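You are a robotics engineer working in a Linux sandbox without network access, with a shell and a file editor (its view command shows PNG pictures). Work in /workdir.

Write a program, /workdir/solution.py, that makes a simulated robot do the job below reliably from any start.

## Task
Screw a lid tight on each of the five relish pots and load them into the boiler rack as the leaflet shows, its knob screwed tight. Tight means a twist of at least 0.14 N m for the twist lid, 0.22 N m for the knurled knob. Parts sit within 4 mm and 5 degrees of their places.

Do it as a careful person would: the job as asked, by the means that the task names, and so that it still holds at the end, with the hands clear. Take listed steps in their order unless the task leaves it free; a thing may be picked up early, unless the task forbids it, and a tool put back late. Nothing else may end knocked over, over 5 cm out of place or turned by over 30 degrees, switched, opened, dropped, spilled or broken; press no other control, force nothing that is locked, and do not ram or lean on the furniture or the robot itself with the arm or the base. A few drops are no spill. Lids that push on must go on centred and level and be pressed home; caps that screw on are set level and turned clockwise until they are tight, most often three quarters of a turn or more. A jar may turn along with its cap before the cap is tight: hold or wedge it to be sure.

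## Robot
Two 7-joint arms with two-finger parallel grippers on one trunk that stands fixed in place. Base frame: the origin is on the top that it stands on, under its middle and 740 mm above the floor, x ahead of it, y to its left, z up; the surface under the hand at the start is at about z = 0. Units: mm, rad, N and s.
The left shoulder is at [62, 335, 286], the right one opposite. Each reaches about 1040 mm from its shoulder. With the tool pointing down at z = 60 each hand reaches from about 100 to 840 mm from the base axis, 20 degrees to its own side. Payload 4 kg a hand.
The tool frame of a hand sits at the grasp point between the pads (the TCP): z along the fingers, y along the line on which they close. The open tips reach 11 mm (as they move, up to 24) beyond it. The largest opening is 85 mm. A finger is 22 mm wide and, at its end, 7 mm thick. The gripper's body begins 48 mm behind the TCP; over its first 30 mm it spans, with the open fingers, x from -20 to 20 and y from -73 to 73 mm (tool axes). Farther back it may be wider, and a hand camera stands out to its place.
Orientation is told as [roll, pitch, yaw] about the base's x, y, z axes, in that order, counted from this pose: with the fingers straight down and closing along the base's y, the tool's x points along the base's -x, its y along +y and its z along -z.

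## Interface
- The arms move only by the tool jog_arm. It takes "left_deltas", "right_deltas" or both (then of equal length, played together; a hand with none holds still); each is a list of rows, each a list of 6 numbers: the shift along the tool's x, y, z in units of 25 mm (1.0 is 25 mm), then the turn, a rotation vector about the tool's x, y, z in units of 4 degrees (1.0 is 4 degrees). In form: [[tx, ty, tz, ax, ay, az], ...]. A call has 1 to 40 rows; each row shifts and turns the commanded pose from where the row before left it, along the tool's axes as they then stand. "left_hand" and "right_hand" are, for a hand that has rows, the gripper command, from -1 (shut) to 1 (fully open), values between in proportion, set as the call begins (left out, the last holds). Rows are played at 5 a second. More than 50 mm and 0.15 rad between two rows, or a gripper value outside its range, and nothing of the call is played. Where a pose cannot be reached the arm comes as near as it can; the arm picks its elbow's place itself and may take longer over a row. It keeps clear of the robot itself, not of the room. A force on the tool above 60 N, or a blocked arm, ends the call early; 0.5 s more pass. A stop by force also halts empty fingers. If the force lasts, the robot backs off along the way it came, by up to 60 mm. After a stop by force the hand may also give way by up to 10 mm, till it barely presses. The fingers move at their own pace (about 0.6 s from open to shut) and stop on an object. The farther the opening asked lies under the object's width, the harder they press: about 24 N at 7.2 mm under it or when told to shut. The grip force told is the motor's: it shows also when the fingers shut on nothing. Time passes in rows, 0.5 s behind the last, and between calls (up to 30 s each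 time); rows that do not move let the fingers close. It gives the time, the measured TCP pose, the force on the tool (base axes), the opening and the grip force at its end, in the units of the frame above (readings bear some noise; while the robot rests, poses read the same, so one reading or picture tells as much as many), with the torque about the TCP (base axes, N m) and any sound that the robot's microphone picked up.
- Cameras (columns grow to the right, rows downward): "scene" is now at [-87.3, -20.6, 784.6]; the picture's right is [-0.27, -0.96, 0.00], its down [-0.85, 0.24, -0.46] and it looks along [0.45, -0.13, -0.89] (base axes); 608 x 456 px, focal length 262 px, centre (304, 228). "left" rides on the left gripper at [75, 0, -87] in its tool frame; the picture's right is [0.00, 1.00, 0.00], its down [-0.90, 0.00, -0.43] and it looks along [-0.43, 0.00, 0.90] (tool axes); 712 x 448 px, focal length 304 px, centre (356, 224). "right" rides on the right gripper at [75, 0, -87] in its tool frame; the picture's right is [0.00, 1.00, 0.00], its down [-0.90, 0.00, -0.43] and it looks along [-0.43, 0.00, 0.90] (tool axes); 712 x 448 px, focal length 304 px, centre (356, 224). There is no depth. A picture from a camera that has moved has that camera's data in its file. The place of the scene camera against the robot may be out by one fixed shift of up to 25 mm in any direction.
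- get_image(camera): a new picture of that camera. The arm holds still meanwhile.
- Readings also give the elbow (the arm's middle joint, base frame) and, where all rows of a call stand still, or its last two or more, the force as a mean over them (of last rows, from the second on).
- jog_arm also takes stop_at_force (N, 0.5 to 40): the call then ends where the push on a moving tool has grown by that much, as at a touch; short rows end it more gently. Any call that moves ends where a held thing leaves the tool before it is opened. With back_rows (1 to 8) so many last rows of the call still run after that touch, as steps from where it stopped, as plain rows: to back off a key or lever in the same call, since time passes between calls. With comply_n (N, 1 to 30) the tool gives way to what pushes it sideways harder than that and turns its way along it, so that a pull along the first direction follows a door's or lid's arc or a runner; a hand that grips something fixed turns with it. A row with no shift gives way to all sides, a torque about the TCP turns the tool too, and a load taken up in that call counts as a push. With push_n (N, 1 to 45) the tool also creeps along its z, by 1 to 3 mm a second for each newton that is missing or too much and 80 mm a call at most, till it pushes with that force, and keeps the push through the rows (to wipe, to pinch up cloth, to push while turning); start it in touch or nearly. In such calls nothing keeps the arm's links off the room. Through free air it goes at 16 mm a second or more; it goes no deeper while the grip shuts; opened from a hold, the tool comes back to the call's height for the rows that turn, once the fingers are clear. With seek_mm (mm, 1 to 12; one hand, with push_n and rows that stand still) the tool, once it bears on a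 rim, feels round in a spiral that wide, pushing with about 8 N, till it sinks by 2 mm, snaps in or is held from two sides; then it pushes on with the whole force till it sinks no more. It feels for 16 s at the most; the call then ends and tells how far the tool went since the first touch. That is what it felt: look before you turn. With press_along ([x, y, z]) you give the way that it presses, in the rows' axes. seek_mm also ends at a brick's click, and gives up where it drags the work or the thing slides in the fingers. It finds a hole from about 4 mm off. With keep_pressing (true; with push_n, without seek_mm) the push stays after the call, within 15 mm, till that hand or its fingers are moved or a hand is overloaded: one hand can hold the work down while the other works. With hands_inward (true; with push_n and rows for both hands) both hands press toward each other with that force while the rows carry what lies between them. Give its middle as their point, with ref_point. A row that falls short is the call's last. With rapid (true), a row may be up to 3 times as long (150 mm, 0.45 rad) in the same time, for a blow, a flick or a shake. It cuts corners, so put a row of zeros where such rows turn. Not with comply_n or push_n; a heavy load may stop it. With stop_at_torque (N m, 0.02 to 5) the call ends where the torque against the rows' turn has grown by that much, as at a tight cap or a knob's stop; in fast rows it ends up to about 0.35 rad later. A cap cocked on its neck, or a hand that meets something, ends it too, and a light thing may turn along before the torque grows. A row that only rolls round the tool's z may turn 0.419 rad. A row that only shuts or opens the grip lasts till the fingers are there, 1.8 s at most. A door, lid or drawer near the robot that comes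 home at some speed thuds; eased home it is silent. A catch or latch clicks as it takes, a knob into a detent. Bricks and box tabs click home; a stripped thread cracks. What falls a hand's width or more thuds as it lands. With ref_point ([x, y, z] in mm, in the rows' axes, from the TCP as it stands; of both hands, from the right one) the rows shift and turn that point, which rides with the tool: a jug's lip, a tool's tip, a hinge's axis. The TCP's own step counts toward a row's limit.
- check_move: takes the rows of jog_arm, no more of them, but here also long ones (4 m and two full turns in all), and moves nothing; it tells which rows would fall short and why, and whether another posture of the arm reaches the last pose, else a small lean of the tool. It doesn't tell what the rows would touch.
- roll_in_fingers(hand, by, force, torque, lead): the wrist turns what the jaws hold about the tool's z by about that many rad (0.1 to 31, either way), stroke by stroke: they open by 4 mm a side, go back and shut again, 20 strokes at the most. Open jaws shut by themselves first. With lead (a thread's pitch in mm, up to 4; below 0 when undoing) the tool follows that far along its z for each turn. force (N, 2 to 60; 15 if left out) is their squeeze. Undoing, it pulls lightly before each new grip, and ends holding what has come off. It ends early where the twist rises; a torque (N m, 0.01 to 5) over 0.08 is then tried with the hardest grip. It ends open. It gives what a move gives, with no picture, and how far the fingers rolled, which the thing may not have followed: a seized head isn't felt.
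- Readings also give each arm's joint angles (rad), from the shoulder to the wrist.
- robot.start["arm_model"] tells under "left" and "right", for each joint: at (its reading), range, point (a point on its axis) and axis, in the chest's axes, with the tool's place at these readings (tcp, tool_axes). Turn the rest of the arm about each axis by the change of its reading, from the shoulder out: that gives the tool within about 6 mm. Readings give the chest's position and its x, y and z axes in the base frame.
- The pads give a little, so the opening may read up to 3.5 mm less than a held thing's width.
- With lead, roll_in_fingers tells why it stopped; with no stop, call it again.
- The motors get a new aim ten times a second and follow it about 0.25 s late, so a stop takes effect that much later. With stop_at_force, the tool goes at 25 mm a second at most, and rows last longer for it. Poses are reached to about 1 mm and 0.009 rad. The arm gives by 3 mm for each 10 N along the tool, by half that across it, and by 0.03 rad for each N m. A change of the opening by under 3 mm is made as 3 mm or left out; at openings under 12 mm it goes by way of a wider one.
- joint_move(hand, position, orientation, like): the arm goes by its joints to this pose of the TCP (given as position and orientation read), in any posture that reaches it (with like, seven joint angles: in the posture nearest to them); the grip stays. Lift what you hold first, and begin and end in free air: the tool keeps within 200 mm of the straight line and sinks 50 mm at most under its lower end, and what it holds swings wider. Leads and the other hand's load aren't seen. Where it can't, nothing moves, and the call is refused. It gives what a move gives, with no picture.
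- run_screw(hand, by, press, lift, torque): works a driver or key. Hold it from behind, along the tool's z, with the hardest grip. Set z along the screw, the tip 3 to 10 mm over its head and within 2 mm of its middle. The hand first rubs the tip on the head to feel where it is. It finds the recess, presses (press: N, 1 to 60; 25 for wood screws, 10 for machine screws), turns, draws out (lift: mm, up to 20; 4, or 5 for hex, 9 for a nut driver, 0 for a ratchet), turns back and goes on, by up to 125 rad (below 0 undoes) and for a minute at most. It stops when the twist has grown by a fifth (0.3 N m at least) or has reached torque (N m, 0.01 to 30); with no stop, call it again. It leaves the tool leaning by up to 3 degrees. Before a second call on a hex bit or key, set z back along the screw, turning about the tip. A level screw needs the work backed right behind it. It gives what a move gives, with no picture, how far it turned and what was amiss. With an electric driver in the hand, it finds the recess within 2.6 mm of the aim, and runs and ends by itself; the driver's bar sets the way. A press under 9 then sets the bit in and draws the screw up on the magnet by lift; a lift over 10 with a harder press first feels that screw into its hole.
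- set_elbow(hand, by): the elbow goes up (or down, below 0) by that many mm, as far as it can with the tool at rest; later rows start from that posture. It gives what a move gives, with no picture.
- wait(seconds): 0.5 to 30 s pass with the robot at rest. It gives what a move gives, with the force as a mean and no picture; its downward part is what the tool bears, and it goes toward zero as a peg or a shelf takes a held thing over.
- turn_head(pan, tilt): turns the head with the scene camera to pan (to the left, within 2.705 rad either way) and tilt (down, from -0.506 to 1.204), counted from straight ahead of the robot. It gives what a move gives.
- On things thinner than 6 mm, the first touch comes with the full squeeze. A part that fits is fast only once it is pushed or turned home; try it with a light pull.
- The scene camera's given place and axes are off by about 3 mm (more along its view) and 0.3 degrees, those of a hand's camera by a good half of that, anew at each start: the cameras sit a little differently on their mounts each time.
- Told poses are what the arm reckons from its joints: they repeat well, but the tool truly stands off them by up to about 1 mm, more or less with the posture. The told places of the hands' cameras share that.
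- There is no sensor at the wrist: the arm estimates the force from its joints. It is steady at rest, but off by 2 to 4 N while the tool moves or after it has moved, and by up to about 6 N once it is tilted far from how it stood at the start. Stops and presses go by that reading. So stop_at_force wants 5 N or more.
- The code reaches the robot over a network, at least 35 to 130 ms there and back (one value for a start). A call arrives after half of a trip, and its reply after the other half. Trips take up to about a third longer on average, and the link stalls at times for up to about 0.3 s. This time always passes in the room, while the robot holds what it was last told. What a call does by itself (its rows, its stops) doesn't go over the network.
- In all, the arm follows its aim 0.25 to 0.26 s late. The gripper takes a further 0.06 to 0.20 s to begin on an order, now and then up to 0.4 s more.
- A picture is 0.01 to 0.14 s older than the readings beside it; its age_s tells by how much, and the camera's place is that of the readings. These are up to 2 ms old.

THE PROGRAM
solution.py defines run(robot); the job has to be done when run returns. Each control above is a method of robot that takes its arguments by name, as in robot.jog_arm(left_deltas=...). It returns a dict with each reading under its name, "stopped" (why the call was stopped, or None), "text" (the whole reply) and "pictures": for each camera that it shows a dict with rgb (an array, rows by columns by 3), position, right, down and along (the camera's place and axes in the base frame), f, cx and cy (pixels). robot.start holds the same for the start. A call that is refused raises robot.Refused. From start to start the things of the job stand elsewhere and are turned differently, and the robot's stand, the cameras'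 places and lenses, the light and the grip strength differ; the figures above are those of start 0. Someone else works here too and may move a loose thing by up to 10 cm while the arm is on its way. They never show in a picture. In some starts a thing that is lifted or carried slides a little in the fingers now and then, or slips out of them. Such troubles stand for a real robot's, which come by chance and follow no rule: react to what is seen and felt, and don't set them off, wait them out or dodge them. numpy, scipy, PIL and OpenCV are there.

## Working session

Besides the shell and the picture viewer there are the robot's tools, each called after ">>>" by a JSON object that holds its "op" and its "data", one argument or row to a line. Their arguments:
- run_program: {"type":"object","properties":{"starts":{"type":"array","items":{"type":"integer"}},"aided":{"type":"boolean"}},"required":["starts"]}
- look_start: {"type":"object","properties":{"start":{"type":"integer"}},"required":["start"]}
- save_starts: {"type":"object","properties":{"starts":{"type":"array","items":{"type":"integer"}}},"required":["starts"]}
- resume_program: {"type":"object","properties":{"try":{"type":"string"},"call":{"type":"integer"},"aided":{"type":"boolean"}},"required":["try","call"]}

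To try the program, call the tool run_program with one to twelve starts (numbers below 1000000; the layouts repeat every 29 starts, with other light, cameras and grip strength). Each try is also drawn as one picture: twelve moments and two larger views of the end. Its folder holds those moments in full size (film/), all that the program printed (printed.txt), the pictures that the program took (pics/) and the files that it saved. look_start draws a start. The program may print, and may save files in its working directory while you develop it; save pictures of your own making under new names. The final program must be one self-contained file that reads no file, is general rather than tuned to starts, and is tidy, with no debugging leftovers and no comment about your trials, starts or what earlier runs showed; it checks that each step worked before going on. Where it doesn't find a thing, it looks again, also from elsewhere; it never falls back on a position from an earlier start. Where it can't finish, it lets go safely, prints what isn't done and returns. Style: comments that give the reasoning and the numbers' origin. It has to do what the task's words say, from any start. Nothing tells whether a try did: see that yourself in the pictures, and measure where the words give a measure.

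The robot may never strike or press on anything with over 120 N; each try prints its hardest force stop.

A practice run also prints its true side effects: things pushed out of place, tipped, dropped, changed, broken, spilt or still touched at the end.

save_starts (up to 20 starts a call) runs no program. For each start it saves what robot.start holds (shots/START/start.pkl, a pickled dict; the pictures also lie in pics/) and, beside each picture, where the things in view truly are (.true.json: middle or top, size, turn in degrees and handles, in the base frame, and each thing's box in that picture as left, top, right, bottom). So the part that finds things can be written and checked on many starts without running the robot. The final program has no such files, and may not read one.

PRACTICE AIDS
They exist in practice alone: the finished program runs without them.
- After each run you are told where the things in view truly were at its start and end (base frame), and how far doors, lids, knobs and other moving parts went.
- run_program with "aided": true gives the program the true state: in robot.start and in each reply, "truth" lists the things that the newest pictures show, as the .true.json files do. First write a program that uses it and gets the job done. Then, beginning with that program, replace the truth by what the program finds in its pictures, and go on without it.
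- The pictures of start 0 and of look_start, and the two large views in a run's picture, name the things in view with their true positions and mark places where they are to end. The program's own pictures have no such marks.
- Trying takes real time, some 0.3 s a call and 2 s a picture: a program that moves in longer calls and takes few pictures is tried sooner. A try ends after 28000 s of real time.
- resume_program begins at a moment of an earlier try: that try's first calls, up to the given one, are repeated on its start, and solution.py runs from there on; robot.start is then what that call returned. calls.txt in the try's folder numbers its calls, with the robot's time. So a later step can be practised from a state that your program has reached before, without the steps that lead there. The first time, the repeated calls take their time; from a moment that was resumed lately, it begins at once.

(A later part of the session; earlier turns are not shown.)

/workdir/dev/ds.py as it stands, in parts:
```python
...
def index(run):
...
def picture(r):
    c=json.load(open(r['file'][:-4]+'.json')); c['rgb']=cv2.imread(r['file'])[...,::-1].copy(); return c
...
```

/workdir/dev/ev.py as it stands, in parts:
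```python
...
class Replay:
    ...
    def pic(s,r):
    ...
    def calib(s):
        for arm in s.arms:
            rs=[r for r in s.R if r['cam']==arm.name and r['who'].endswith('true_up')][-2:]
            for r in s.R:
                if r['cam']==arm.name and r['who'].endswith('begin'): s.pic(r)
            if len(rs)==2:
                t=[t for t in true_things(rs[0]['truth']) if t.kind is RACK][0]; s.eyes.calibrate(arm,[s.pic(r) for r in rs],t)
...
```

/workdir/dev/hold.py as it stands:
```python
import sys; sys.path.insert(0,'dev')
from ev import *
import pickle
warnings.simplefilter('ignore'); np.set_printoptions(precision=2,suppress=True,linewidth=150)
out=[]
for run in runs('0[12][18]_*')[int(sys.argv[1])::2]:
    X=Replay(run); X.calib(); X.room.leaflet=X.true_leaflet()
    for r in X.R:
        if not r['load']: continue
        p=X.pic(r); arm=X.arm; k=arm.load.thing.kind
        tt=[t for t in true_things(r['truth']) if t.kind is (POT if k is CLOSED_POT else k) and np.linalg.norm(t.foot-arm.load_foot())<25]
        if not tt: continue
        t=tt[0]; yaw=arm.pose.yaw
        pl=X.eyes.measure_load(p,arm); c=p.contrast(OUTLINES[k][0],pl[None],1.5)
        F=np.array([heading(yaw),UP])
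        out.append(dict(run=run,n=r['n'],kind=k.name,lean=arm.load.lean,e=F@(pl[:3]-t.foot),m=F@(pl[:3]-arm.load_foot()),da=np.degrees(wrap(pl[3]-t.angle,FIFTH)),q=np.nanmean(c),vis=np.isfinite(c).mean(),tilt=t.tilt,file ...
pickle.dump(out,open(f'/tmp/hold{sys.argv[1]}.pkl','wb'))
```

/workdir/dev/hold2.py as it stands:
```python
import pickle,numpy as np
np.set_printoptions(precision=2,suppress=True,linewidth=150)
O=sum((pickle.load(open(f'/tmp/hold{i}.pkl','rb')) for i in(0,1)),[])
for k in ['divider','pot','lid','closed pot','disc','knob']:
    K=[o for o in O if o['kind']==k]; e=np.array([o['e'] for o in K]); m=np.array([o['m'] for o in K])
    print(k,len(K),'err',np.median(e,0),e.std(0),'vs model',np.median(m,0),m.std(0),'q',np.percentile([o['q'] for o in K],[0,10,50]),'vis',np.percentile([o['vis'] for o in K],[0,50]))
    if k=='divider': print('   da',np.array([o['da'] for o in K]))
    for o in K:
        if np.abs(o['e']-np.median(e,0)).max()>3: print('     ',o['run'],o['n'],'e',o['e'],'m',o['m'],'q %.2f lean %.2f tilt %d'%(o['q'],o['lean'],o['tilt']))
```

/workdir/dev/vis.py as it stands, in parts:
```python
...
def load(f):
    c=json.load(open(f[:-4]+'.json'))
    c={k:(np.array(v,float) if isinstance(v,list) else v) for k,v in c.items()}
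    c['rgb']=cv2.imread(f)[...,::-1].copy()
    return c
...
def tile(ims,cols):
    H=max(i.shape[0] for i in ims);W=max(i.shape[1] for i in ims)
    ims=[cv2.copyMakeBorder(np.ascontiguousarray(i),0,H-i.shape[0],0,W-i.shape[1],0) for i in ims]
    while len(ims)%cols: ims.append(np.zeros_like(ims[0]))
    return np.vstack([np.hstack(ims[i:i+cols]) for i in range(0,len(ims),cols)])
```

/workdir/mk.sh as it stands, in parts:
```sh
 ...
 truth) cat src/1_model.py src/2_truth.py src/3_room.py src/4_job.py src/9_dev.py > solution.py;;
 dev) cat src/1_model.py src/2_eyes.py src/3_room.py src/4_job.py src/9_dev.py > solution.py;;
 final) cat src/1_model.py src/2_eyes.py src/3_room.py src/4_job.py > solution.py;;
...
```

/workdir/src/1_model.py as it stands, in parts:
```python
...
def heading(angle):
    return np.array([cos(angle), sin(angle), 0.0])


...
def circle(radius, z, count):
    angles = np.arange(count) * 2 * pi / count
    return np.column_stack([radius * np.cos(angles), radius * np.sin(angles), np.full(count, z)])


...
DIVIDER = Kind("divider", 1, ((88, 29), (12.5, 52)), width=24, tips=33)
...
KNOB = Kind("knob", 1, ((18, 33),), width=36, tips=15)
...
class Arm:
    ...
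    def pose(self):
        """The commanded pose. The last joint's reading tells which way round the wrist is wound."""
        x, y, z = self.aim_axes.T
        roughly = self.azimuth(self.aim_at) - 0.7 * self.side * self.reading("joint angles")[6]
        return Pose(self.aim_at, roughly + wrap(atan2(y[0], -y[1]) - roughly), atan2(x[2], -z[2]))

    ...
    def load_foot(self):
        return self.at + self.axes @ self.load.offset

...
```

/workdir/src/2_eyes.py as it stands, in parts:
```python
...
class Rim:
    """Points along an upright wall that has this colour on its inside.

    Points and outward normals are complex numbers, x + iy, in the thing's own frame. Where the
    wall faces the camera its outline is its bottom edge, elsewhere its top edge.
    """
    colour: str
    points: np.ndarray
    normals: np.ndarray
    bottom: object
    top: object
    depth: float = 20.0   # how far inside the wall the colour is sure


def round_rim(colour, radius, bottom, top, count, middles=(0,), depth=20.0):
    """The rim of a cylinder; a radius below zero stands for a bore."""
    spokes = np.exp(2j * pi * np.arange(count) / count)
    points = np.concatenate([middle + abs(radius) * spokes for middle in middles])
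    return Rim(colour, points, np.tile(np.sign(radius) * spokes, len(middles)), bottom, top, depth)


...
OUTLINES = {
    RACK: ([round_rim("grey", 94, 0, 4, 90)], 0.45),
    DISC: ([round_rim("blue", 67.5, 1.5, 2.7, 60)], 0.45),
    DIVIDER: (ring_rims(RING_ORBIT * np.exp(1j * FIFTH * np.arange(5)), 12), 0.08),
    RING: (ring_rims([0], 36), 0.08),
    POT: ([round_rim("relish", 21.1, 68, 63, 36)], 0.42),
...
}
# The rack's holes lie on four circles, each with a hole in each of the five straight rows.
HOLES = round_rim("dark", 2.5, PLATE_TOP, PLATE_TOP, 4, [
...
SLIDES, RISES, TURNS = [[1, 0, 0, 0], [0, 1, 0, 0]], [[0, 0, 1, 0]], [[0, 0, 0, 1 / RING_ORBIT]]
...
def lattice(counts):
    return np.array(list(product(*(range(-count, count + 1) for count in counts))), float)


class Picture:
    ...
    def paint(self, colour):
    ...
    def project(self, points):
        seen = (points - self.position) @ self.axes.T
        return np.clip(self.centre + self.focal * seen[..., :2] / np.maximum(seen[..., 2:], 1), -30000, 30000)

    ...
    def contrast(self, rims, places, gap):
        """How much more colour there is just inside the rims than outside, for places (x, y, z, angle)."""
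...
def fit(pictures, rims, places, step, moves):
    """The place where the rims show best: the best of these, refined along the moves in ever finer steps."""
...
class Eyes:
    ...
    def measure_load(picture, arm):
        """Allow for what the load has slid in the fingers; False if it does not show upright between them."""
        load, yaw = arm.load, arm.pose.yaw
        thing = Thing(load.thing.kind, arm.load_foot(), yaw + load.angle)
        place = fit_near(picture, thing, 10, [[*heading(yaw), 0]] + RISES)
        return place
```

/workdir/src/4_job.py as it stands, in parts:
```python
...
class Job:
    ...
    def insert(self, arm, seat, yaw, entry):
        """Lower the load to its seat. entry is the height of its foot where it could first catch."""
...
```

```bash
cd /workdir && grep -n "left the tool" runs/01[2-9]*/log.txt runs/02*/log.txt | cut -c1-200; echo; for f in runs/018_start27 runs/021_start27 runs/021_start20; do echo == $f; grep -B7 -A3 "left the tool" $f/log.txt | cut -c1-260 | head -40; done
```

```text
runs/018_start10/log.txt:169:173 318.1 r  tighten_lid dz-22 a0  [517.8, -242.1, 107.5] F [-0.2, 2.5, 3.0] Tz -0.16 w 34.0 0.1 q [0.2, 0.6, -0.0, 1.7, 0.0, 0.8, 0.4] STOP stopped in row 3 (right hand):
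runs/018_start10/log.txt:196:199 364.2 r  tighten_lid dz-22 a0  [555.9, -190.9, 104.9] F [0.5, 1.7, 1.8] Tz 0.02 w 35.3 0.0 q [0.3, 0.7, 0.1, 1.6, -0.1, 0.9, 0.1] STOP stopped in row 3 (right hand): t
runs/018_start10/log.txt:223:225 410.0 r  tighten_lid dz-22 a0  [453.8, -156.7, 108.4] F [0.7, 2.9, 0.9] Tz -0.16 w 34.4 0.0 q [0.3, 0.5, -0.1, 1.8, 0.1, 0.8, 0.8] STOP stopped in row 3 (right hand): 
runs/018_start10/log.txt:261:264 477.1 r  tighten_lid dz-22 a0  [451.2, -217.8, 108.1] F [0.0, 1.6, 3.5] Tz -0.12 w 34.9 0.9 q [0.3, 0.5, 0.0, 1.9, -0.0, 0.7, 0.7] STOP stopped in row 3 (right hand): 
runs/018_start11/log.txt:172:176 340.1 r  tighten_lid dz-22 a0  [248.0, -44.7, 101.5] F [1.2, 0.6, -0.2] Tz -0.08 w 34.0 0.1 q [0.9, 0.4, -0.1, 2.1, 0.1, 0.6, -0.4] STOP stopped in row 3 (right hand):
runs/018_start11/log.txt:204:208 399.5 l  tighten_lid dz-22 a0  [208.4, -100.7, 101.2] F [0.0, -1.5, 0.0] Tz -0.01 w 34.0 0.0 q [1.1, 0.6, -0.2, 1.8, 0.1, 0.8, -0.2] STOP stopped in row 3 (left hand):
runs/018_start11/log.txt:236:240 460.4 r  tighten_lid dz-22 a0  [249.8, -153.4, 110.1] F [-0.6, -0.3, -0.6] Tz 0.13 w 34.4 0.0 q [0.8, 0.3, 0.1, 2.4, -0.1, 0.5, 0.9] STOP stopped in row 3 (right hand)
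runs/018_start11/log.txt:267:271 520.1 l  tighten_lid dz-22 a0  [312.5, -136.5, 103.8] F [-1.0, -1.1, -1.1] Tz -0.02 w 34.8 0.0 q [1.0, 0.7, -0.1, 1.5, 0.1, 0.9, -0.9] STOP stopped in row 3 (left hand
runs/018_start11/log.txt:299:303 579.5 r  tighten_lid dz-22 a0  [313.8, -65.5, 97.5] F [0.7, -0.2, -0.1] Tz 0.05 w 33.7 0.0 q [1.1, 0.5, 0.3, 2.1, -0.3, 0.6, 0.2] STOP stopped in row 2 (right hand): t
runs/018_start15/log.txt:171:174 309.5 l  tighten_lid dz-22 a0  [285.1, 131.4, 104.6] F [0.6, 0.8, -0.8] Tz -0.02 w 34.4 0.1 q [0.4, 0.4, -0.3, 2.3, 0.2, 0.6, -0.0] STOP stopped in row 3 (left hand): 
runs/018_start15/log.txt:200:202 354.9 l  tighten_lid dz-22 a0  [245.8, 79.3, 104.8] F [1.8, 0.3, -0.6] Tz -0.11 w 32.4 0.0 q [0.5, 0.4, -0.5, 2.2, 0.4, 0.6, -0.0] STOP stopped in row 3 (left hand): t
runs/018_start15/log.txt:226:227 399.9 l  tighten_lid dz-22 a0  [283.5, 25.0, 107.9] F [1.0, 0.9, -1.5] Tz -0.13 w 30.8 0.1 q [0.7, 0.5, -0.3, 2.0, 0.2, 0.7, -1.1] STOP stopped in row 3 (left hand): t
runs/018_start15/log.txt:268:270 471.6 l  tighten_lid dz-22 a0  [346.0, 43.8, 100.9] F [-0.2, 1.1, 0.7] Tz -0.1 w 34.0 0.1 q [0.7, 0.5, -0.2, 2.0, 0.1, 0.7, -0.6] STOP stopped in row 3 (left hand): th
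runs/018_start15/log.txt:294:295 515.3 l  tighten_lid dz-22 a0  [349.7, 110.8, 101.5] F [1.8, 1.6, -0.9] Tz 0.03 w 34.4 0.4 q [0.4, 0.5, -0.3, 2.1, 0.2, 0.6, -0.3] STOP stopped in row 3 (left hand): t
runs/018_start27/log.txt:182:186 351.6 r  tighten_lid dz-22 a0  [267.2, 38.7, 101.1] F [1.0, -0.4, 0.1] Tz 0.23 w 34.1 0.0 q [0.9, 0.6, -0.2, 1.9, 0.2, 0.7, 0.9] STOP stopped in row 3 (right hand): th
runs/018_start27/log.txt:213:217 410.9 l  tighten_lid dz-22 a0  [218.8, -11.3, 104.7] F [0.0, 0.1, 1.2] Tz -0.2 w 34.3 0.0 q [0.8, 0.5, -0.4, 2.0, 0.3, 0.7, -0.1] STOP stopped in row 3 (left hand): th
runs/018_start27/log.txt:288:294 554.3 l  tighten_lid dz-22 a0  [317.1, -55.0, 102.9] F [0.0, 0.4, 0.1] Tz -0.06 w 34.8 0.1 q [0.8, 0.6, -0.2, 1.7, 0.2, 0.8, -0.7] STOP stopped in row 3 (left hand): t
runs/018_start27/log.txt:320:325 607.8 l  tighten_lid dz-22 a0  [324.0, 10.2, 103.3] F [-0.6, 0.0, 2.4] Tz -0.19 w 34.3 0.1 q [0.6, 0.6, -0.4, 1.9, 0.3, 0.7, -0.3] STOP stopped in row 3 (left hand): t
runs/021_start20/log.txt:498:520 911.7 r  _knob/fetch/search/travel/take_way dz70 a-10  [480.2, -254.0, 346.0] F [-0.9, 2.2, -1.9] Tz -0.24 w 36.4 40.6 q [0.7, 0.3, 0.6, 1.5, -0.0, 1.4, 0.0] STOP stop
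runs/021_start20/log.txt:499:>>> setting the knob: the right arm stopped in row 9 (right hand): the held thing left the tool; the commanded pose is now the measured one
runs/021_start20/log.txt:514:544 953.5 r  _knob/fetch/search/travel/take_way dz70 a-10  [473.6, -254.9, 330.1] F [1.1, 0.7, -19.9] Tz 0.0 w 33.8 41.1 q [0.7, 0.3, 0.7, 1.5, -0.2, 1.4, 0.2] STOP stoppe
runs/021_start20/log.txt:515:>>> setting the knob: the right arm stopped in row 8 (right hand): the held thing left the tool; the commanded pose is now the measured one
runs/021_start27/log.txt:225:232 449.6 l  tighten_lid/lift_out/go dz-98 a0  [221.5, -10.0, 215.4] F [1.1, -1.2, 0.6] Tz -0.1 other [0.4, -0.2, 0.0] 0.21 w 1.1 2.8 q [1.0, 0.3, -0.2, 1.9, 0.1, 1.0, -1.
runs/021_start27/log.txt:226:>>> tightening lid 2: the left arm stopped in row 6 (left hand): the held thing left the tool; the commanded pose is now the measured one

== runs/018_start27
179 341.4 r  tighten_lid/go dz-0 a-0  [266.3, 37.5, 101.5] F [-0.2, -0.7, 0.8] Tz 0.25 w 33.7 0.1 q [0.8, 0.6, -0.3, 1.9, 0.2, 0.7, 1.1]   P(266,37,4 y-129 t0) L(266,37,63 y-135 t0)
180 342.6 r  tighten_lid/go dz-0 a-0  [266.3, 37.5, 101.5] F [-0.3, -0.7, 0.8] Tz 0.25 w 33.7 0.0 q [0.8, 0.6, -0.3, 1.9, 0.2, 0.7, 1.1]   P(266,37,4 y-129 t0) L(266,37,63 y-135 t0)
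181 343.9 r  tighten_lid/go dz-0 a-0  [266.3, 37.5, 101.5] F [-0.3, -0.7, 0.8] Tz 0.25 w 33.7 0.0 q [0.8, 0.6, -0.3, 1.9, 0.2, 0.7, 1.1]   P(266,37,4 y-129 t0) L(266,37,63 y-135 t0)
182 345.8 r  tighten_lid/feel dz9 a-0 {'stop_at_force': 7} [265.6, 37.4, 97.6] F [-1.0, 0.0, 2.4] Tz 0.3 w 33.7 0.1 q [0.8, 0.6, -0.3, 1.9, 0.2, 0.7, 1.1] STOP stopped in row 5 (right hand): the force on the tool changed by as much as was asked; the commanded 
183 347.9 r  tighten_lid/press dz0 a0 {'push_n': 25} [267.1, 39.0, 96.9] F [-1.4, -3.6, 23.5] Tz 0.23 w 36.1 3.0 q [0.8, 0.6, -0.3, 1.9, 0.2, 0.7, 1.1]   P(266,37,4 y-129 t0) L(266,37,63 y-135 t0)
184 349.0 r  tighten_lid/spin dz0 a70 {'push_n': 25, 'stop_at_torque': 0.17} [267.1, 39.1, 97.5] F [0.5, -2.1, 2.0] Tz 0.32 w 31.9 0.7 q [0.9, 0.6, -0.3, 1.9, 0.2, 0.7, 1.0] STOP stopped in row 3 (right hand): the torque grew by the amount asked; the commanded
185 350.5 r  tighten_lid/spin dz0 a12 {'push_n': 25} [267.7, 39.6, 96.7] F [-3.0, -7.1, 25.8] Tz 0.41 w 33.2 5.0 q [0.9, 0.6, -0.2, 1.9, 0.2, 0.7, 0.9]   P(266,38,4 y-130 t0) L(266,38,63 y-151 t0)
186 351.6 r  tighten_lid dz-22 a0  [267.2, 38.7, 101.1] F [1.0, -0.4, 0.1] Tz 0.23 w 34.1 0.0 q [0.9, 0.6, -0.2, 1.9, 0.2, 0.7, 0.9] STOP stopped in row 3 (right hand): the held thing left the tool; the commanded pose is now the measured one  P(266,38,4 y-130 
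187 353.0 r  tighten_lid/go dz-49 a-0  [266.8, 39.3, 150.1] F [-0.9, 0.1, 0.7] Tz 0.18 w 34.8 0.1 q [0.9, 0.5, -0.3, 1.8, 0.2, 0.9, 0.9]   
===== setting lid 2 call 187 real 788 cpu 12
189 360.4 r  id/fetch/pick/travel/park/take_way dz-250 a145  [404.1, -490.1, 401.4] F [-0.6, -1.2, 0.7] Tz 0.21 w 34.8 0.0 q [-0.0, 0.2, 0.5, 1.4, -0.1, 1.6, 0.1]   
--
===== tightening lid 2 call 210 real 914 cpu 14
211 398.8 l  tighten_lid/go dz-23 a0  [218.3, -10.0, 110.4] F [1.2, -1.7, 0.2] Tz 0.01 w 59.2 0.1 q [0.5, 0.7, -1.0, 2.0, 0.7, 0.9, 1.4]   P(219,-9,4 y-87 t0) L(219,-9,63 y149 t0)
212 403.7 l  tighten_lid/go dz9 a-125 {'left_hand': -0.2} [219.3, -9.7, 102.0] F [0.7, -1.0, 2.7] Tz 0.18 w 34.3 0.1 q [0.9, 0.5, -0.3, 2.0, 0.3, 0.7, -0.3]   P(219,-9,4 y-87 t0) L(219,-9,63 y149 t0)
213 405.5 l  tighten_lid/feel dz9 a-0 {'stop_at_force': 7} [219.1, -10.3, 97.4] F [0.1, -1.0, 1.8] Tz 0.21 w 34.3 0.0 q [0.9, 0.5, -0.3, 2.0, 0.3, 0.7, -0.3] STOP stopped in row 5 (left hand): the force on the tool changed by as much as was asked; the commande
214 407.2 l  tighten_lid/press dz0 a0 {'push_n': 25} [218.8, -10.8, 97.0] F [-2.2, 1.9, 24.2] Tz 0.14 w 32.8 7.7 q [0.9, 0.5, -0.3, 2.0, 0.3, 0.6, -0.3]   P(219,-10,4 y-87 t0) L(219,-10,63 y149 t0)
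215 408.4 l  tighten_lid/spin dz0 a70 {'push_n': 25, 'stop_at_torque': 0.17} [218.7, -11.4, 97.7] F [0.4, 0.1, 5.1] Tz 0.14 w 31.2 0.5 q [0.9, 0.5, -0.4, 2.0, 0.3, 0.7, -0.2] STOP stopped in row 3 (left hand): the torque grew by the amount asked; the commanded
216 409.9 l  tighten_lid/spin dz0 a12 {'push_n': 25} [218.5, -12.6, 96.7] F [-3.2, 1.7, 25.7] Tz 0.2 w 31.9 3.5 q [0.8, 0.5, -0.4, 2.0, 0.3, 0.7, -0.1]   P(219,-10,4 y-88 t0) L(219,-10,63 y135 t0)
217 410.9 l  tighten_lid dz-22 a0  [218.8, -11.3, 104.7] F [0.0, 0.1, 1.2] Tz -0.2 w 34.3 0.0 q [0.8, 0.5, -0.4, 2.0, 0.3, 0.7, -0.1] STOP stopped in row 3 (left hand): the held thing left the tool; the commanded pose is now the measured one  P(219,-10,4 y-88 
218 412.3 l  tighten_lid/go dz-45 a0  [218.8, -11.7, 150.2] F [-0.5, 0.2, 1.3] Tz -0.08 w 34.3 0.1 q [0.8, 0.4, -0.5, 2.0, 0.3, 0.8, -0.0]   
===== setting lid 3 call 218 real 955 cpu 14
220 418.4 l  id/fetch/pick/travel/park/take_way dz-250 a-104  [404.8, 490.9, 400.6] F [0.5, -2.2, 1.6] Tz 0.09 w 34.3 0.1 q [-0.3, 0.2, 0.2, 1.4, -0.0, 1.6, 0.0]   
--
287 544.5 l  tighten_lid/go dz-0 a0  [315.7, -55.3, 101.9] F [0.2, 0.0, 1.3] Tz -0.01 w 34.3 0.1 q [0.9, 0.6, -0.1, 1.7, 0.1, 0.8, -0.9]   P(316,-55,4 y-170 t0) L(316,-55,64 y-157 t0)
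288 545.7 l  tighten_lid/go dz-0 a0  [315.7, -55.3, 101.9] F [0.2, -0.1, 1.4] Tz -0.01 w 34.3 0.0 q [0.9, 0.6, -0.1, 1.7, 0.1, 0.8, -0.9]   P(316,-55,4 y-170 t0) L(316,-55,64 y-157 t0)
289 546.9 l  tighten_lid/go dz-0 a0  [316.7, -55.2, 101.9] F [1.0, -1.2, 1.4] Tz -0.06 w 34.3 0.1 q [0.9, 0.6, -0.1, 1.7, 0.1, 0.8, -0.9]   P(316,-55,4 y-170 t0) L(316,-55,64 y-157 t0)
290 548.7 l  tighten_lid/feel dz9 a0 {'stop_at_force': 7} [317.1, -54.6, 97.5] F [0.9, -0.9, 3.7] Tz 0.01 w 34.3 0.1 q [0.9, 0.6, -0.1, 1.7, 0.1, 0.8, -0.9] STOP stopped in row 5 (left hand): the force on the tool changed by as much as was asked; the commanded
291 550.4 l  tighten_lid/press dz0 a0 {'push_n': 25} [317.1, -55.5, 97.0] F [-2.5, 5.3, 26.2] Tz -0.11 w 33.2 6.8 q [0.9, 0.6, -0.1, 1.7, 0.1, 0.8, -0.9]   P(316,-55,4 y-170 t0) L(316,-56,63 y-157 t0)
292 551.8 l  tighten_lid/spin dz0 a70 {'push_n': 25, 'stop_at_torque': 0.17} [316.5, -56.1, 97.6] F [0.3, -0.9, 4.2] Tz -0.17 w 31.7 0.4 q [0.9, 0.6, -0.2, 1.7, 0.1, 0.8, -0.9] STOP stopped in row 3 (left hand): the torque grew by the amount asked; the command
293 553.3 l  tighten_lid/spin dz0 a12 {'push_n': 25} [317.0, -57.4, 96.8] F [-1.0, 2.7, 22.9] Tz 0.23 w 32.3 2.7 q [0.8, 0.6, -0.2, 1.7, 0.2, 0.8, -0.7]   P(316,-56,4 y-171 t0) L(316,-56,63 y-173 t0)
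294 554.3 l  tighten_lid dz-22 a0  [317.1, -55.0, 102.9] F [0.0, 0.4, 0.1] Tz -0.06 w 34.8 0.1 q [0.8, 0.6, -0.2, 1.7, 0.2, 0.8, -0.7] STOP stopped in row 3 (left hand): the held thing left the tool; the commanded pose is now the measured one  P(316,-55,4 y-17
295 555.7 l  tighten_lid/go dz-47 a0  [317.5, -55.3, 150.1] F [-0.6, -0.1, 2.0] Tz 0.0 w 34.8 0.0 q [0.8, 0.5, -0.2, 1.7, 0.2, 0.9, -0.7]   
===== setting lid 5 call 295 real 1362 cpu 18
297 560.1 l  set_lid/fetch/pick/travel/take_way dz-3 a50 {'left_hand': 1.0} [225.3, -339.2, 153.6] F [0.5, 0.7, 1.3] Tz 0.01 w 85.1 0.1 q [1.2, 1.1, -0.4, 0.5, 0.3, 1.5, -0.1]   
--
318 597.7 l  tighten_lid/go dz-0 a-0  [323.5, 9.9, 102.1] F [-0.4, -0.7, 3.4] Tz 0.12 w 34.3 0.0 q [0.7, 0.5, -0.3, 1.9, 0.2, 0.7, -0.6]   P(323,11,4 y99 t0) L(323,11,64 y107 t0)
319 599.0 l  tighten_lid/go dz-0 a-0  [323.5, 9.9, 102.1] F [-0.5, -0.6, 3.3] Tz 0.12 w 34.3 0.0 q [0.7, 0.5, -0.3, 1.9, 0.2, 0.7, -0.6]   P(323,11,4 y99 t0) L(323,11,64 y107 t0)
320 600.2 l  tighten_lid/go dz-0 a-0  [323.5, 9.9, 102.1] F [-0.4, -0.5, 3.3] Tz 0.13 w 34.3 0.0 q [0.7, 0.5, -0.3, 1.9, 0.2, 0.7, -0.6]   P(323,11,4 y99 t0) L(323,11,64 y107 t0)
321 602.2 l  tighten_lid/feel dz9 a-0 {'stop_at_force': 7} [323.5, 10.6, 97.5] F [0.2, -0.2, 2.6] Tz 0.08 w 34.3 0.2 q [0.7, 0.6, -0.3, 1.9, 0.2, 0.7, -0.6] STOP stopped in row 5 (left hand): the force on the tool changed by as much as was asked; the commanded
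== runs/021_start27
===== tightening lid 2 call 224 real 918 cpu 14
226 440.1 l  ghten_lid/lift_out/travel/take_way dz-5 a-180 {'left_hand': 0.41} [221.0, -10.5, 189.8] F [-0.9, -0.5, 0.5] Tz 0.11 other [0.4, -0.3, 0.0] 0.21 w 59.2 0.0 q [1.0, 0.3, -0.2, 1.9, 0.1, 0.9, -1.1]   P(221,-10,4 y-90 t0) L(221,-10,64 y149 t0)
227 PIC left tighten_lid/lift_out
228 442.2 l  tighten_lid/lift_out/go dz89 a-0  [221.2, -9.9, 101.7] F [1.2, 0.2, 0.1] Tz -0.08 other [0.4, -0.3, 0.0] 0.22 w 59.2 0.1 q [1.0, 0.5, -0.1, 2.0, 0.1, 0.6, -1.1]   P(221,-10,4 y-90 t0) L(221,-10,64 y149 t0)
229 444.2 l  tighten_lid/lift_out/feel dz24 a-0 {'stop_at_force': 7} [221.2, -10.4, 77.9] F [-1.0, -0.9, 1.3] Tz 0.18 other [0.5, -0.3, 0.0] 0.22 w 59.2 0.2 q [1.0, 0.5, -0.1, 2.1, 0.1, 0.6, -1.1]   P(221,-10,4 y-90 t0) L(221,-10,64 y149 t0)
230 446.1 l  tighten_lid/lift_out/grip dz0 a0 {'left_hand': -1.0} [221.4, -10.3, 78.1] F [-1.3, -1.0, 1.3] Tz 0.14 other [0.4, -0.3, 0.0] 0.21 w 52.4 41.3 q [1.0, 0.5, -0.1, 2.1, 0.1, 0.6, -1.1]   P(221,-10,4 y-90 t0) L(221,-10,63 y149 t0)
231 448.2 l  tighten_lid/lift_out/go dz-40 a-0  [222.0, -9.8, 117.4] F [-1.3, -1.5, -1.5] Tz -0.24 other [0.4, -0.3, 0.0] 0.21 w 52.4 41.4 q [1.0, 0.4, -0.2, 2.0, 0.1, 0.7, -1.1]   P(221,-10,43 y-90 t0) L(221,-10,103 y149 t0)
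232 449.6 l  tighten_lid/lift_out/go dz-98 a0  [221.5, -10.0, 215.4] F [1.1, -1.2, 0.6] Tz -0.1 other [0.4, -0.2, 0.0] 0.21 w 1.1 2.8 q [1.0, 0.3, -0.2, 1.9, 0.1, 1.0, -1.1] STOP stopped in row 6 (left hand): the held thing left the tool; the commanded pose is
>>> tightening lid 2: the left arm stopped in row 6 (left hand): the held thing left the tool; the commanded pose is now the measured one
233 451.3 l  recover/grip dz0 a0 {'left_hand': 1.0} [221.4, -9.9, 215.4] F [0.7, -0.5, 1.7] Tz -0.14 w 85.1 0.0 q [1.0, 0.3, -0.2, 1.9, 0.1, 1.0, -1.1]   
234 PIC left recover
236 453.4 l  ghten_lid/lift_out/travel/take_way dz25 a-0 {'left_hand': 0.41} [220.0, -10.2, 190.1] F [0.3, 0.3, 0.2] Tz 0.03 other [0.5, -0.3, 0.0] 0.21 w 60.5 0.1 q [1.0, 0.3, -0.2, 1.9, 0.1, 0.9, -1.1]   P(220,-9,4 y-95 t0) L(220,-9,64 y144 t0)
== runs/021_start20
508 PIC right set_knob/fetch/search
510 899.2 r  /fetch/search/travel/park/take_way dz-70 a40  [339.7, -330.6, 398.7] F [0.1, 0.7, -21.8] Tz -0.01 w 34.9 40.4 q [0.6, -0.1, 0.6, 1.7, 0.1, 1.6, -0.1]  ['stops so far: 1, the hardest at 60 N'] 
512 901.5 l  _knob/fetch/search/travel/take_way dz70 a-5  [424.0, 539.7, 329.5] F [-0.9, -2.1, -0.3] Tz 0.13 w 60.5 0.0 q [-0.3, 0.3, 0.4, 1.5, -0.1, 1.4, 0.1]  ['stops so far: 1, the hardest at 60 N'] 
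513 PIC left set_knob/fetch/search
515 905.1 l  _knob/fetch/search/travel/take_way dz-0 a40  [474.1, 256.8, 329.7] F [-0.7, -0.4, 1.3] Tz 0.05 w 60.5 0.0 q [0.2, 0.3, 0.0, 1.5, -0.0, 1.4, 0.0]  ['stops so far: 1, the hardest at 60 N'] 
516 PIC left set_knob/fetch/search
518 908.7 l  /fetch/search/travel/park/take_way dz-70 a-35  [404.7, 489.8, 400.3] F [0.8, -2.4, 0.4] Tz 0.06 w 60.5 0.1 q [-0.2, 0.2, 0.3, 1.4, -0.0, 1.6, 0.0]  ['stops so far: 1, the hardest at 60 N'] 
520 911.7 r  _knob/fetch/search/travel/take_way dz70 a-10  [480.2, -254.0, 346.0] F [-0.9, 2.2, -1.9] Tz -0.24 w 36.4 40.6 q [0.7, 0.3, 0.6, 1.5, -0.0, 1.4, 0.0] STOP stopped in row 9 (right hand): the held thing left the tool; the commanded pose is now the me
>>> setting the knob: the right arm stopped in row 9 (right hand): the held thing left the tool; the commanded pose is now the measured one
522 917.0 r  recover/put_down/travel/take_way dz292 a-48  [259.5, 26.1, 101.1] F [-1.0, -4.6, 0.7] Tz 0.07 w 35.3 40.3 q [1.2, 0.5, 0.2, 2.0, -0.2, 0.6, 0.2] STOP stopped in row 22 (right hand): the force on the tool passed its limit at 60 N (the readings are 
>>> setting the knob: the right arm stopped in row 22 (right hand): the force on the tool passed its limit at 60 N (the readings are from after the stop); the commanded pose is now the measured one
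524 922.8 r  /fetch/search/travel/park/take_way dz-302 a59  [340.7, -331.5, 397.6] F [1.2, -0.2, -21.1] Tz -0.08 w 35.3 40.1 q [0.8, -0.1, 0.7, 1.7, 0.1, 1.6, -0.1]  ['stops so far: 2, the hardest at 60 N'] 
--
532 PIC right set_knob/fetch/search
534 940.8 r  /fetch/search/travel/park/take_way dz-70 a40  [340.2, -329.9, 400.0] F [1.7, 0.4, -21.5] Tz -0.04 w 34.9 40.4 q [0.8, -0.1, 0.7, 1.7, 0.1, 1.6, -0.1]  ['stops so far: 2, the hardest at 60 N'] 
536 943.1 l  _knob/fetch/search/travel/take_way dz70 a-5  [423.8, 539.5, 330.1] F [-0.8, -0.6, 0.8] Tz 0.03 w 60.5 0.1 q [-0.3, 0.3, 0.3, 1.5, -0.1, 1.4, 0.1]  ['stops so far: 2, the hardest at 60 N'] 
537 PIC left set_knob/fetch/search
539 946.9 l  _knob/fetch/search/travel/take_way dz0 a40  [474.3, 256.1, 329.7] F [0.0, 1.1, 0.5] Tz -0.03 w 60.5 0.2 q [0.2, 0.3, 0.0, 1.5, 0.0, 1.4, 0.0]  ['stops so far: 2, the hardest at 60 N'] 
540 PIC left set_knob/fetch/search
542 950.4 l  /fetch/search/travel/park/take_way dz-70 a-35  [404.5, 490.6, 400.2] F [0.2, -1.7, 1.9] Tz 0.0 w 60.5 0.1 q [-0.2, 0.2, 0.3, 1.4, -0.0, 1.6, 0.0]  ['stops so far: 2, the hardest at 60 N'] 
544 953.5 r  _knob/fetch/search/travel/take_way dz70 a-10  [473.6, -254.9, 330.1] F [1.1, 0.7, -19.9] Tz 0.0 w 33.8 41.1 q [0.7, 0.3, 0.7, 1.5, -0.2, 1.4, 0.2] STOP stopped in row 8 (right hand): the held thing left the tool; the commanded pose is now the meas
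>>> setting the knob: the right arm stopped in row 8 (right hand): the held thing left the tool; the commanded pose is now the measured one
546 959.1 r  recover/put_down/travel/take_way dz277 a-48  [276.6, 8.7, 101.3] F [0.8, 1.2, -20.4] Tz -0.15 w 35.6 39.9 q [1.2, 0.5, 0.3, 2.0, -0.2, 0.7, 0.2] STOP stopped in row 23 (right hand): the force on the tool passed its limit at 83 N (the readings are 
>>> setting the knob: the right arm stopped in row 23 (right hand): the force on the tool passed its limit at 83 N (the readings are from after the stop); the commanded pose is now the measured one
548 964.6 r  /fetch/search/travel/park/take_way dz-300 a58  [340.1, -329.5, 400.1] F [0.8, -0.1, -21.7] Tz -0.06 w 35.3 40.2 q [0.8, -0.1, 0.7, 1.7, 0.1, 1.6, -0.1]  ['stops so far: 3, the hardest at 83 N'] 
```

```bash
cd /workdir && cat > dev/hv.py <<'E'
import sys; sys.path.insert(0,'dev')
from ev import *
warnings.simplefilter('ignore')
ims=[]; XS={}
def pts(p,rims,foot,angle):
    out=[]
    for rim in rims:
        P=complex(*foot[:2])+rim.points*np.exp(1j*angle); N=rim.normals*np.exp(1j*angle)
        facing=((complex(*p.position[:2])-P)*N.conj()).real>0
        out.append(p.project(np.column_stack([P.real,P.imag,foot[2]+np.where(facing,rim.bottom,rim.top)])))
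    return np.vstack(out)
for a in sys.argv[1:]:
    run,n=a.split(':'); run=run.replace('_','_start')
    if run not in XS: XS[run]=Replay(run); XS[run].calib()
    X=XS[run]; r=[r for r in X.R if r['n']==int(n)][0]; p=X.pic(r); arm=X.arm; k=arm.load.thing.kind
    rims=getattr(S,'HELD',{}).get(k,OUTLINES[k][0])
    m=np.where(p.hidden,.3,p.paint(rims[0].colour)); m=np.dstack([np.uint8(np.clip(m,0,1.3)*190)]*3)
    for im in(p.rgb[...,::-1].copy(),m):
        im=cv2.resize(im[160:420,246:466],None,fx=1.45,fy=1.45,interpolation=cv2.INTER_CUBIC)
        for q in pts(p,rims,arm.load_foot(),arm.pose.yaw+arm.load.angle): cv2.circle(im,tuple(np.int32((q+.5-[246,160])*1.45)),1,(0,255,0),-1)
        ims.append(im)
cv2.imwrite('v/a.png',vis.tile(ims,6))
E
python dev/hv.py 018_15:84 018_15:139 021_2:169 021_16:130 021_20:142 021_0:117 021_16:260 021_20:257 021_0:286 021_0:519 021_23:487 021_8:502
```

```text
(no output)
```

View /workdir/v/a.png

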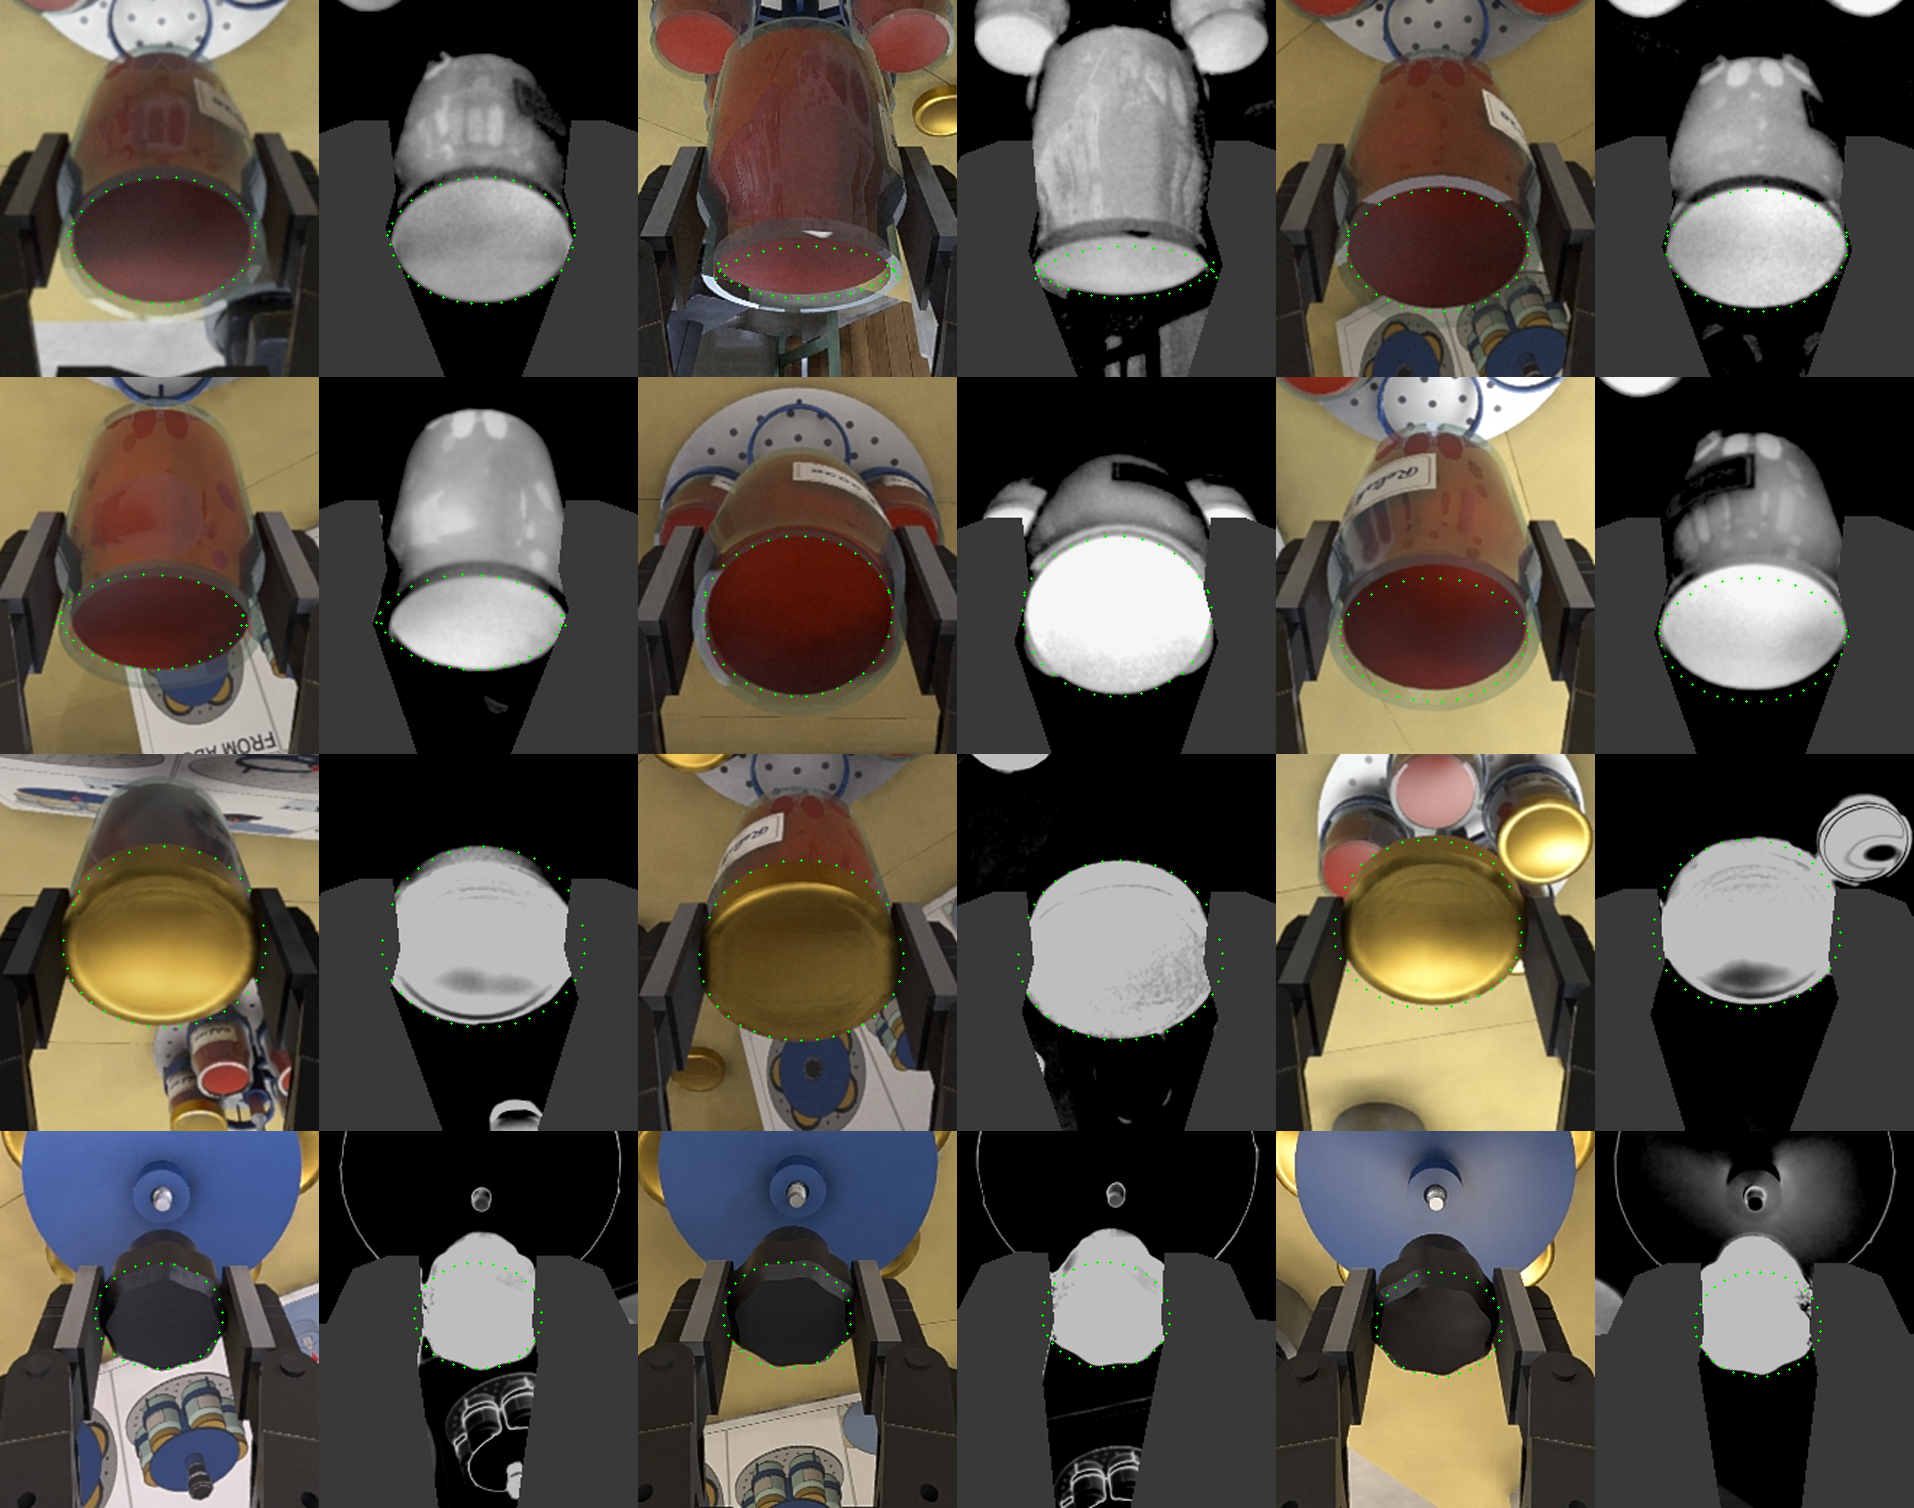

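```bash
cd /workdir && python - <<'E'
s=open('src/2_eyes.py').read()
a=s.index('''        load, yaw = arm.load, arm.pose.yaw
''')
s=s[:a]+'''        load, yaw = arm.load, arm.pose.yaw
        held, moves = np.array([*arm.load_foot(), yaw + load.angle]), [[*heading(yaw), 0]] + RISES
        moves += TURNS * (load.thing.kind is DIVIDER)
        # Points near the fingers are left out: they would draw the fit to where they come into view.
        rims = [rim.part(np.isfinite(picture.contrast([rim], held[None], 4.0)[0]))
                for rim in OUTLINES[load.thing.kind][0] + [KNOB_SHANK] * (load.thing.kind is KNOB)]
        place = fit([picture], rims, held + 2 * lattice([6] * len(moves)) @ moves, 2, moves)
        return place
'''
s=s.replace('''    bottom: object
    top: object
    depth: float = 20.0   # how far inside the wall the colour is sure
''','''    bottom: object
    top: object
    depth: float = 20.0   # how far inside the wall the colour is sure

    def part(self, chosen):
        return replace(self, points=self.points[chosen], normals=self.normals[chosen])
''')
s=s.replace('''# The rack's holes''','''KNOB_SHANK = round_rim("black", 11, 0, 0, 32)   # shows under the head when the knob is held
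# The rack's holes''')
open('src/2_eyes.py','w').write(s)
E
(timeout 560 python dev/hold.py 0 & timeout 560 python dev/hold.py 1; wait); python dev/hold2.py
```

```text
divider 12 err [-0.07 -1.66] [1.   0.72] vs model [-0.31 -1.94] [0.92 2.04] q [0.44 0.46 0.55] vis [0.38 0.61]
   da [-1.17  1.03  0.09  0.26  0.7  -0.23  0.07 -0.33 -0.57  0.41 -0.05  0.2 ]
pot 60 err [-0.55 -0.89] [2.1  1.75] vs model [-0.12 -1.12] [2.13 1.85] q [0.45 0.63 0.76] vis [0.42 0.67]
      018_start10 118 e [5.58 7.94] m [4.62 7.75] q 0.75 lean 0.42 tilt 0
      021_start2 169 e [-2.2  -4.05] m [-2.5  -4.25] q 0.83 lean 0.00 tilt 0
      021_start5 87 e [-4.73 -3.55] m [-6.   -4.25] q 0.78 lean 0.00 tilt 1
      021_start16 130 e [-6.19 -3.98] m [-6.38 -4.38] q 0.76 lean -0.17 tilt 0
      021_start20 142 e [4.45 3.19] m [3.87 3.5 ] q 0.65 lean 0.21 tilt 0
      021_start8 73 e [6.42 2.94] m [5.75 2.12] q 0.70 lean -0.35 tilt 0
lid 60 err [-0.59 -1.13] [1.29 1.28] vs model [-0.5  -1.19] [1.51 1.31] q [0.59 0.7  0.87] vis [0.47 0.75]
      018_start15 186 e [1.68 3.33] m [1.87 2.62] q 0.63 lean 0.00 tilt 1
      021_start0 286 e [-2.76 -4.2 ] m [-2.37 -4.5 ] q 0.63 lean 0.00 tilt 0
closed pot 80 err [-0.53 -0.78] [1.75 1.39] vs model [-0.69 -0.75] [1.7  1.44] q [0.49 0.76 0.93] vis [0.39 0.67]
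      021_start2 331 e [-4.67 -2.5 ] m [-3.75 -3.5 ] q 0.84 lean 0.00 tilt 1
      021_start2 441 e [-5.82 -5.88] m [-4.87 -6.38] q 0.49 lean 0.00 tilt 1
      021_start16 260 e [-8.07 -8.12] m [-7.63 -8.12] q 0.54 lean 0.00 tilt 0
disc 12 err [ 0.56 -0.08] [1.14 1.73] vs model [ 0.38 -0.12] [1.04 1.92] q [0.52 0.55 0.68] vis [0.5  0.62]
knob 13 err [2.38 2.46] [1.8  1.99] vs model [1.75 2.5 ] [2.16 2.  ] q [0.11 0.25 0.52] vis [0.28 0.59]
      021_start0 519 e [4.07 6.93] m [4.75 6.62] q 0.11 lean 0.00 tilt 0
      021_start20 678 e [ 0.2  -0.95] m [-0.13 -1.25] q 0.20 lean 0.00 tilt 0
      021_start8 502 e [7.07 6.28] m [7.63 6.88] q 0.53 lean 0.00 tilt 0
```

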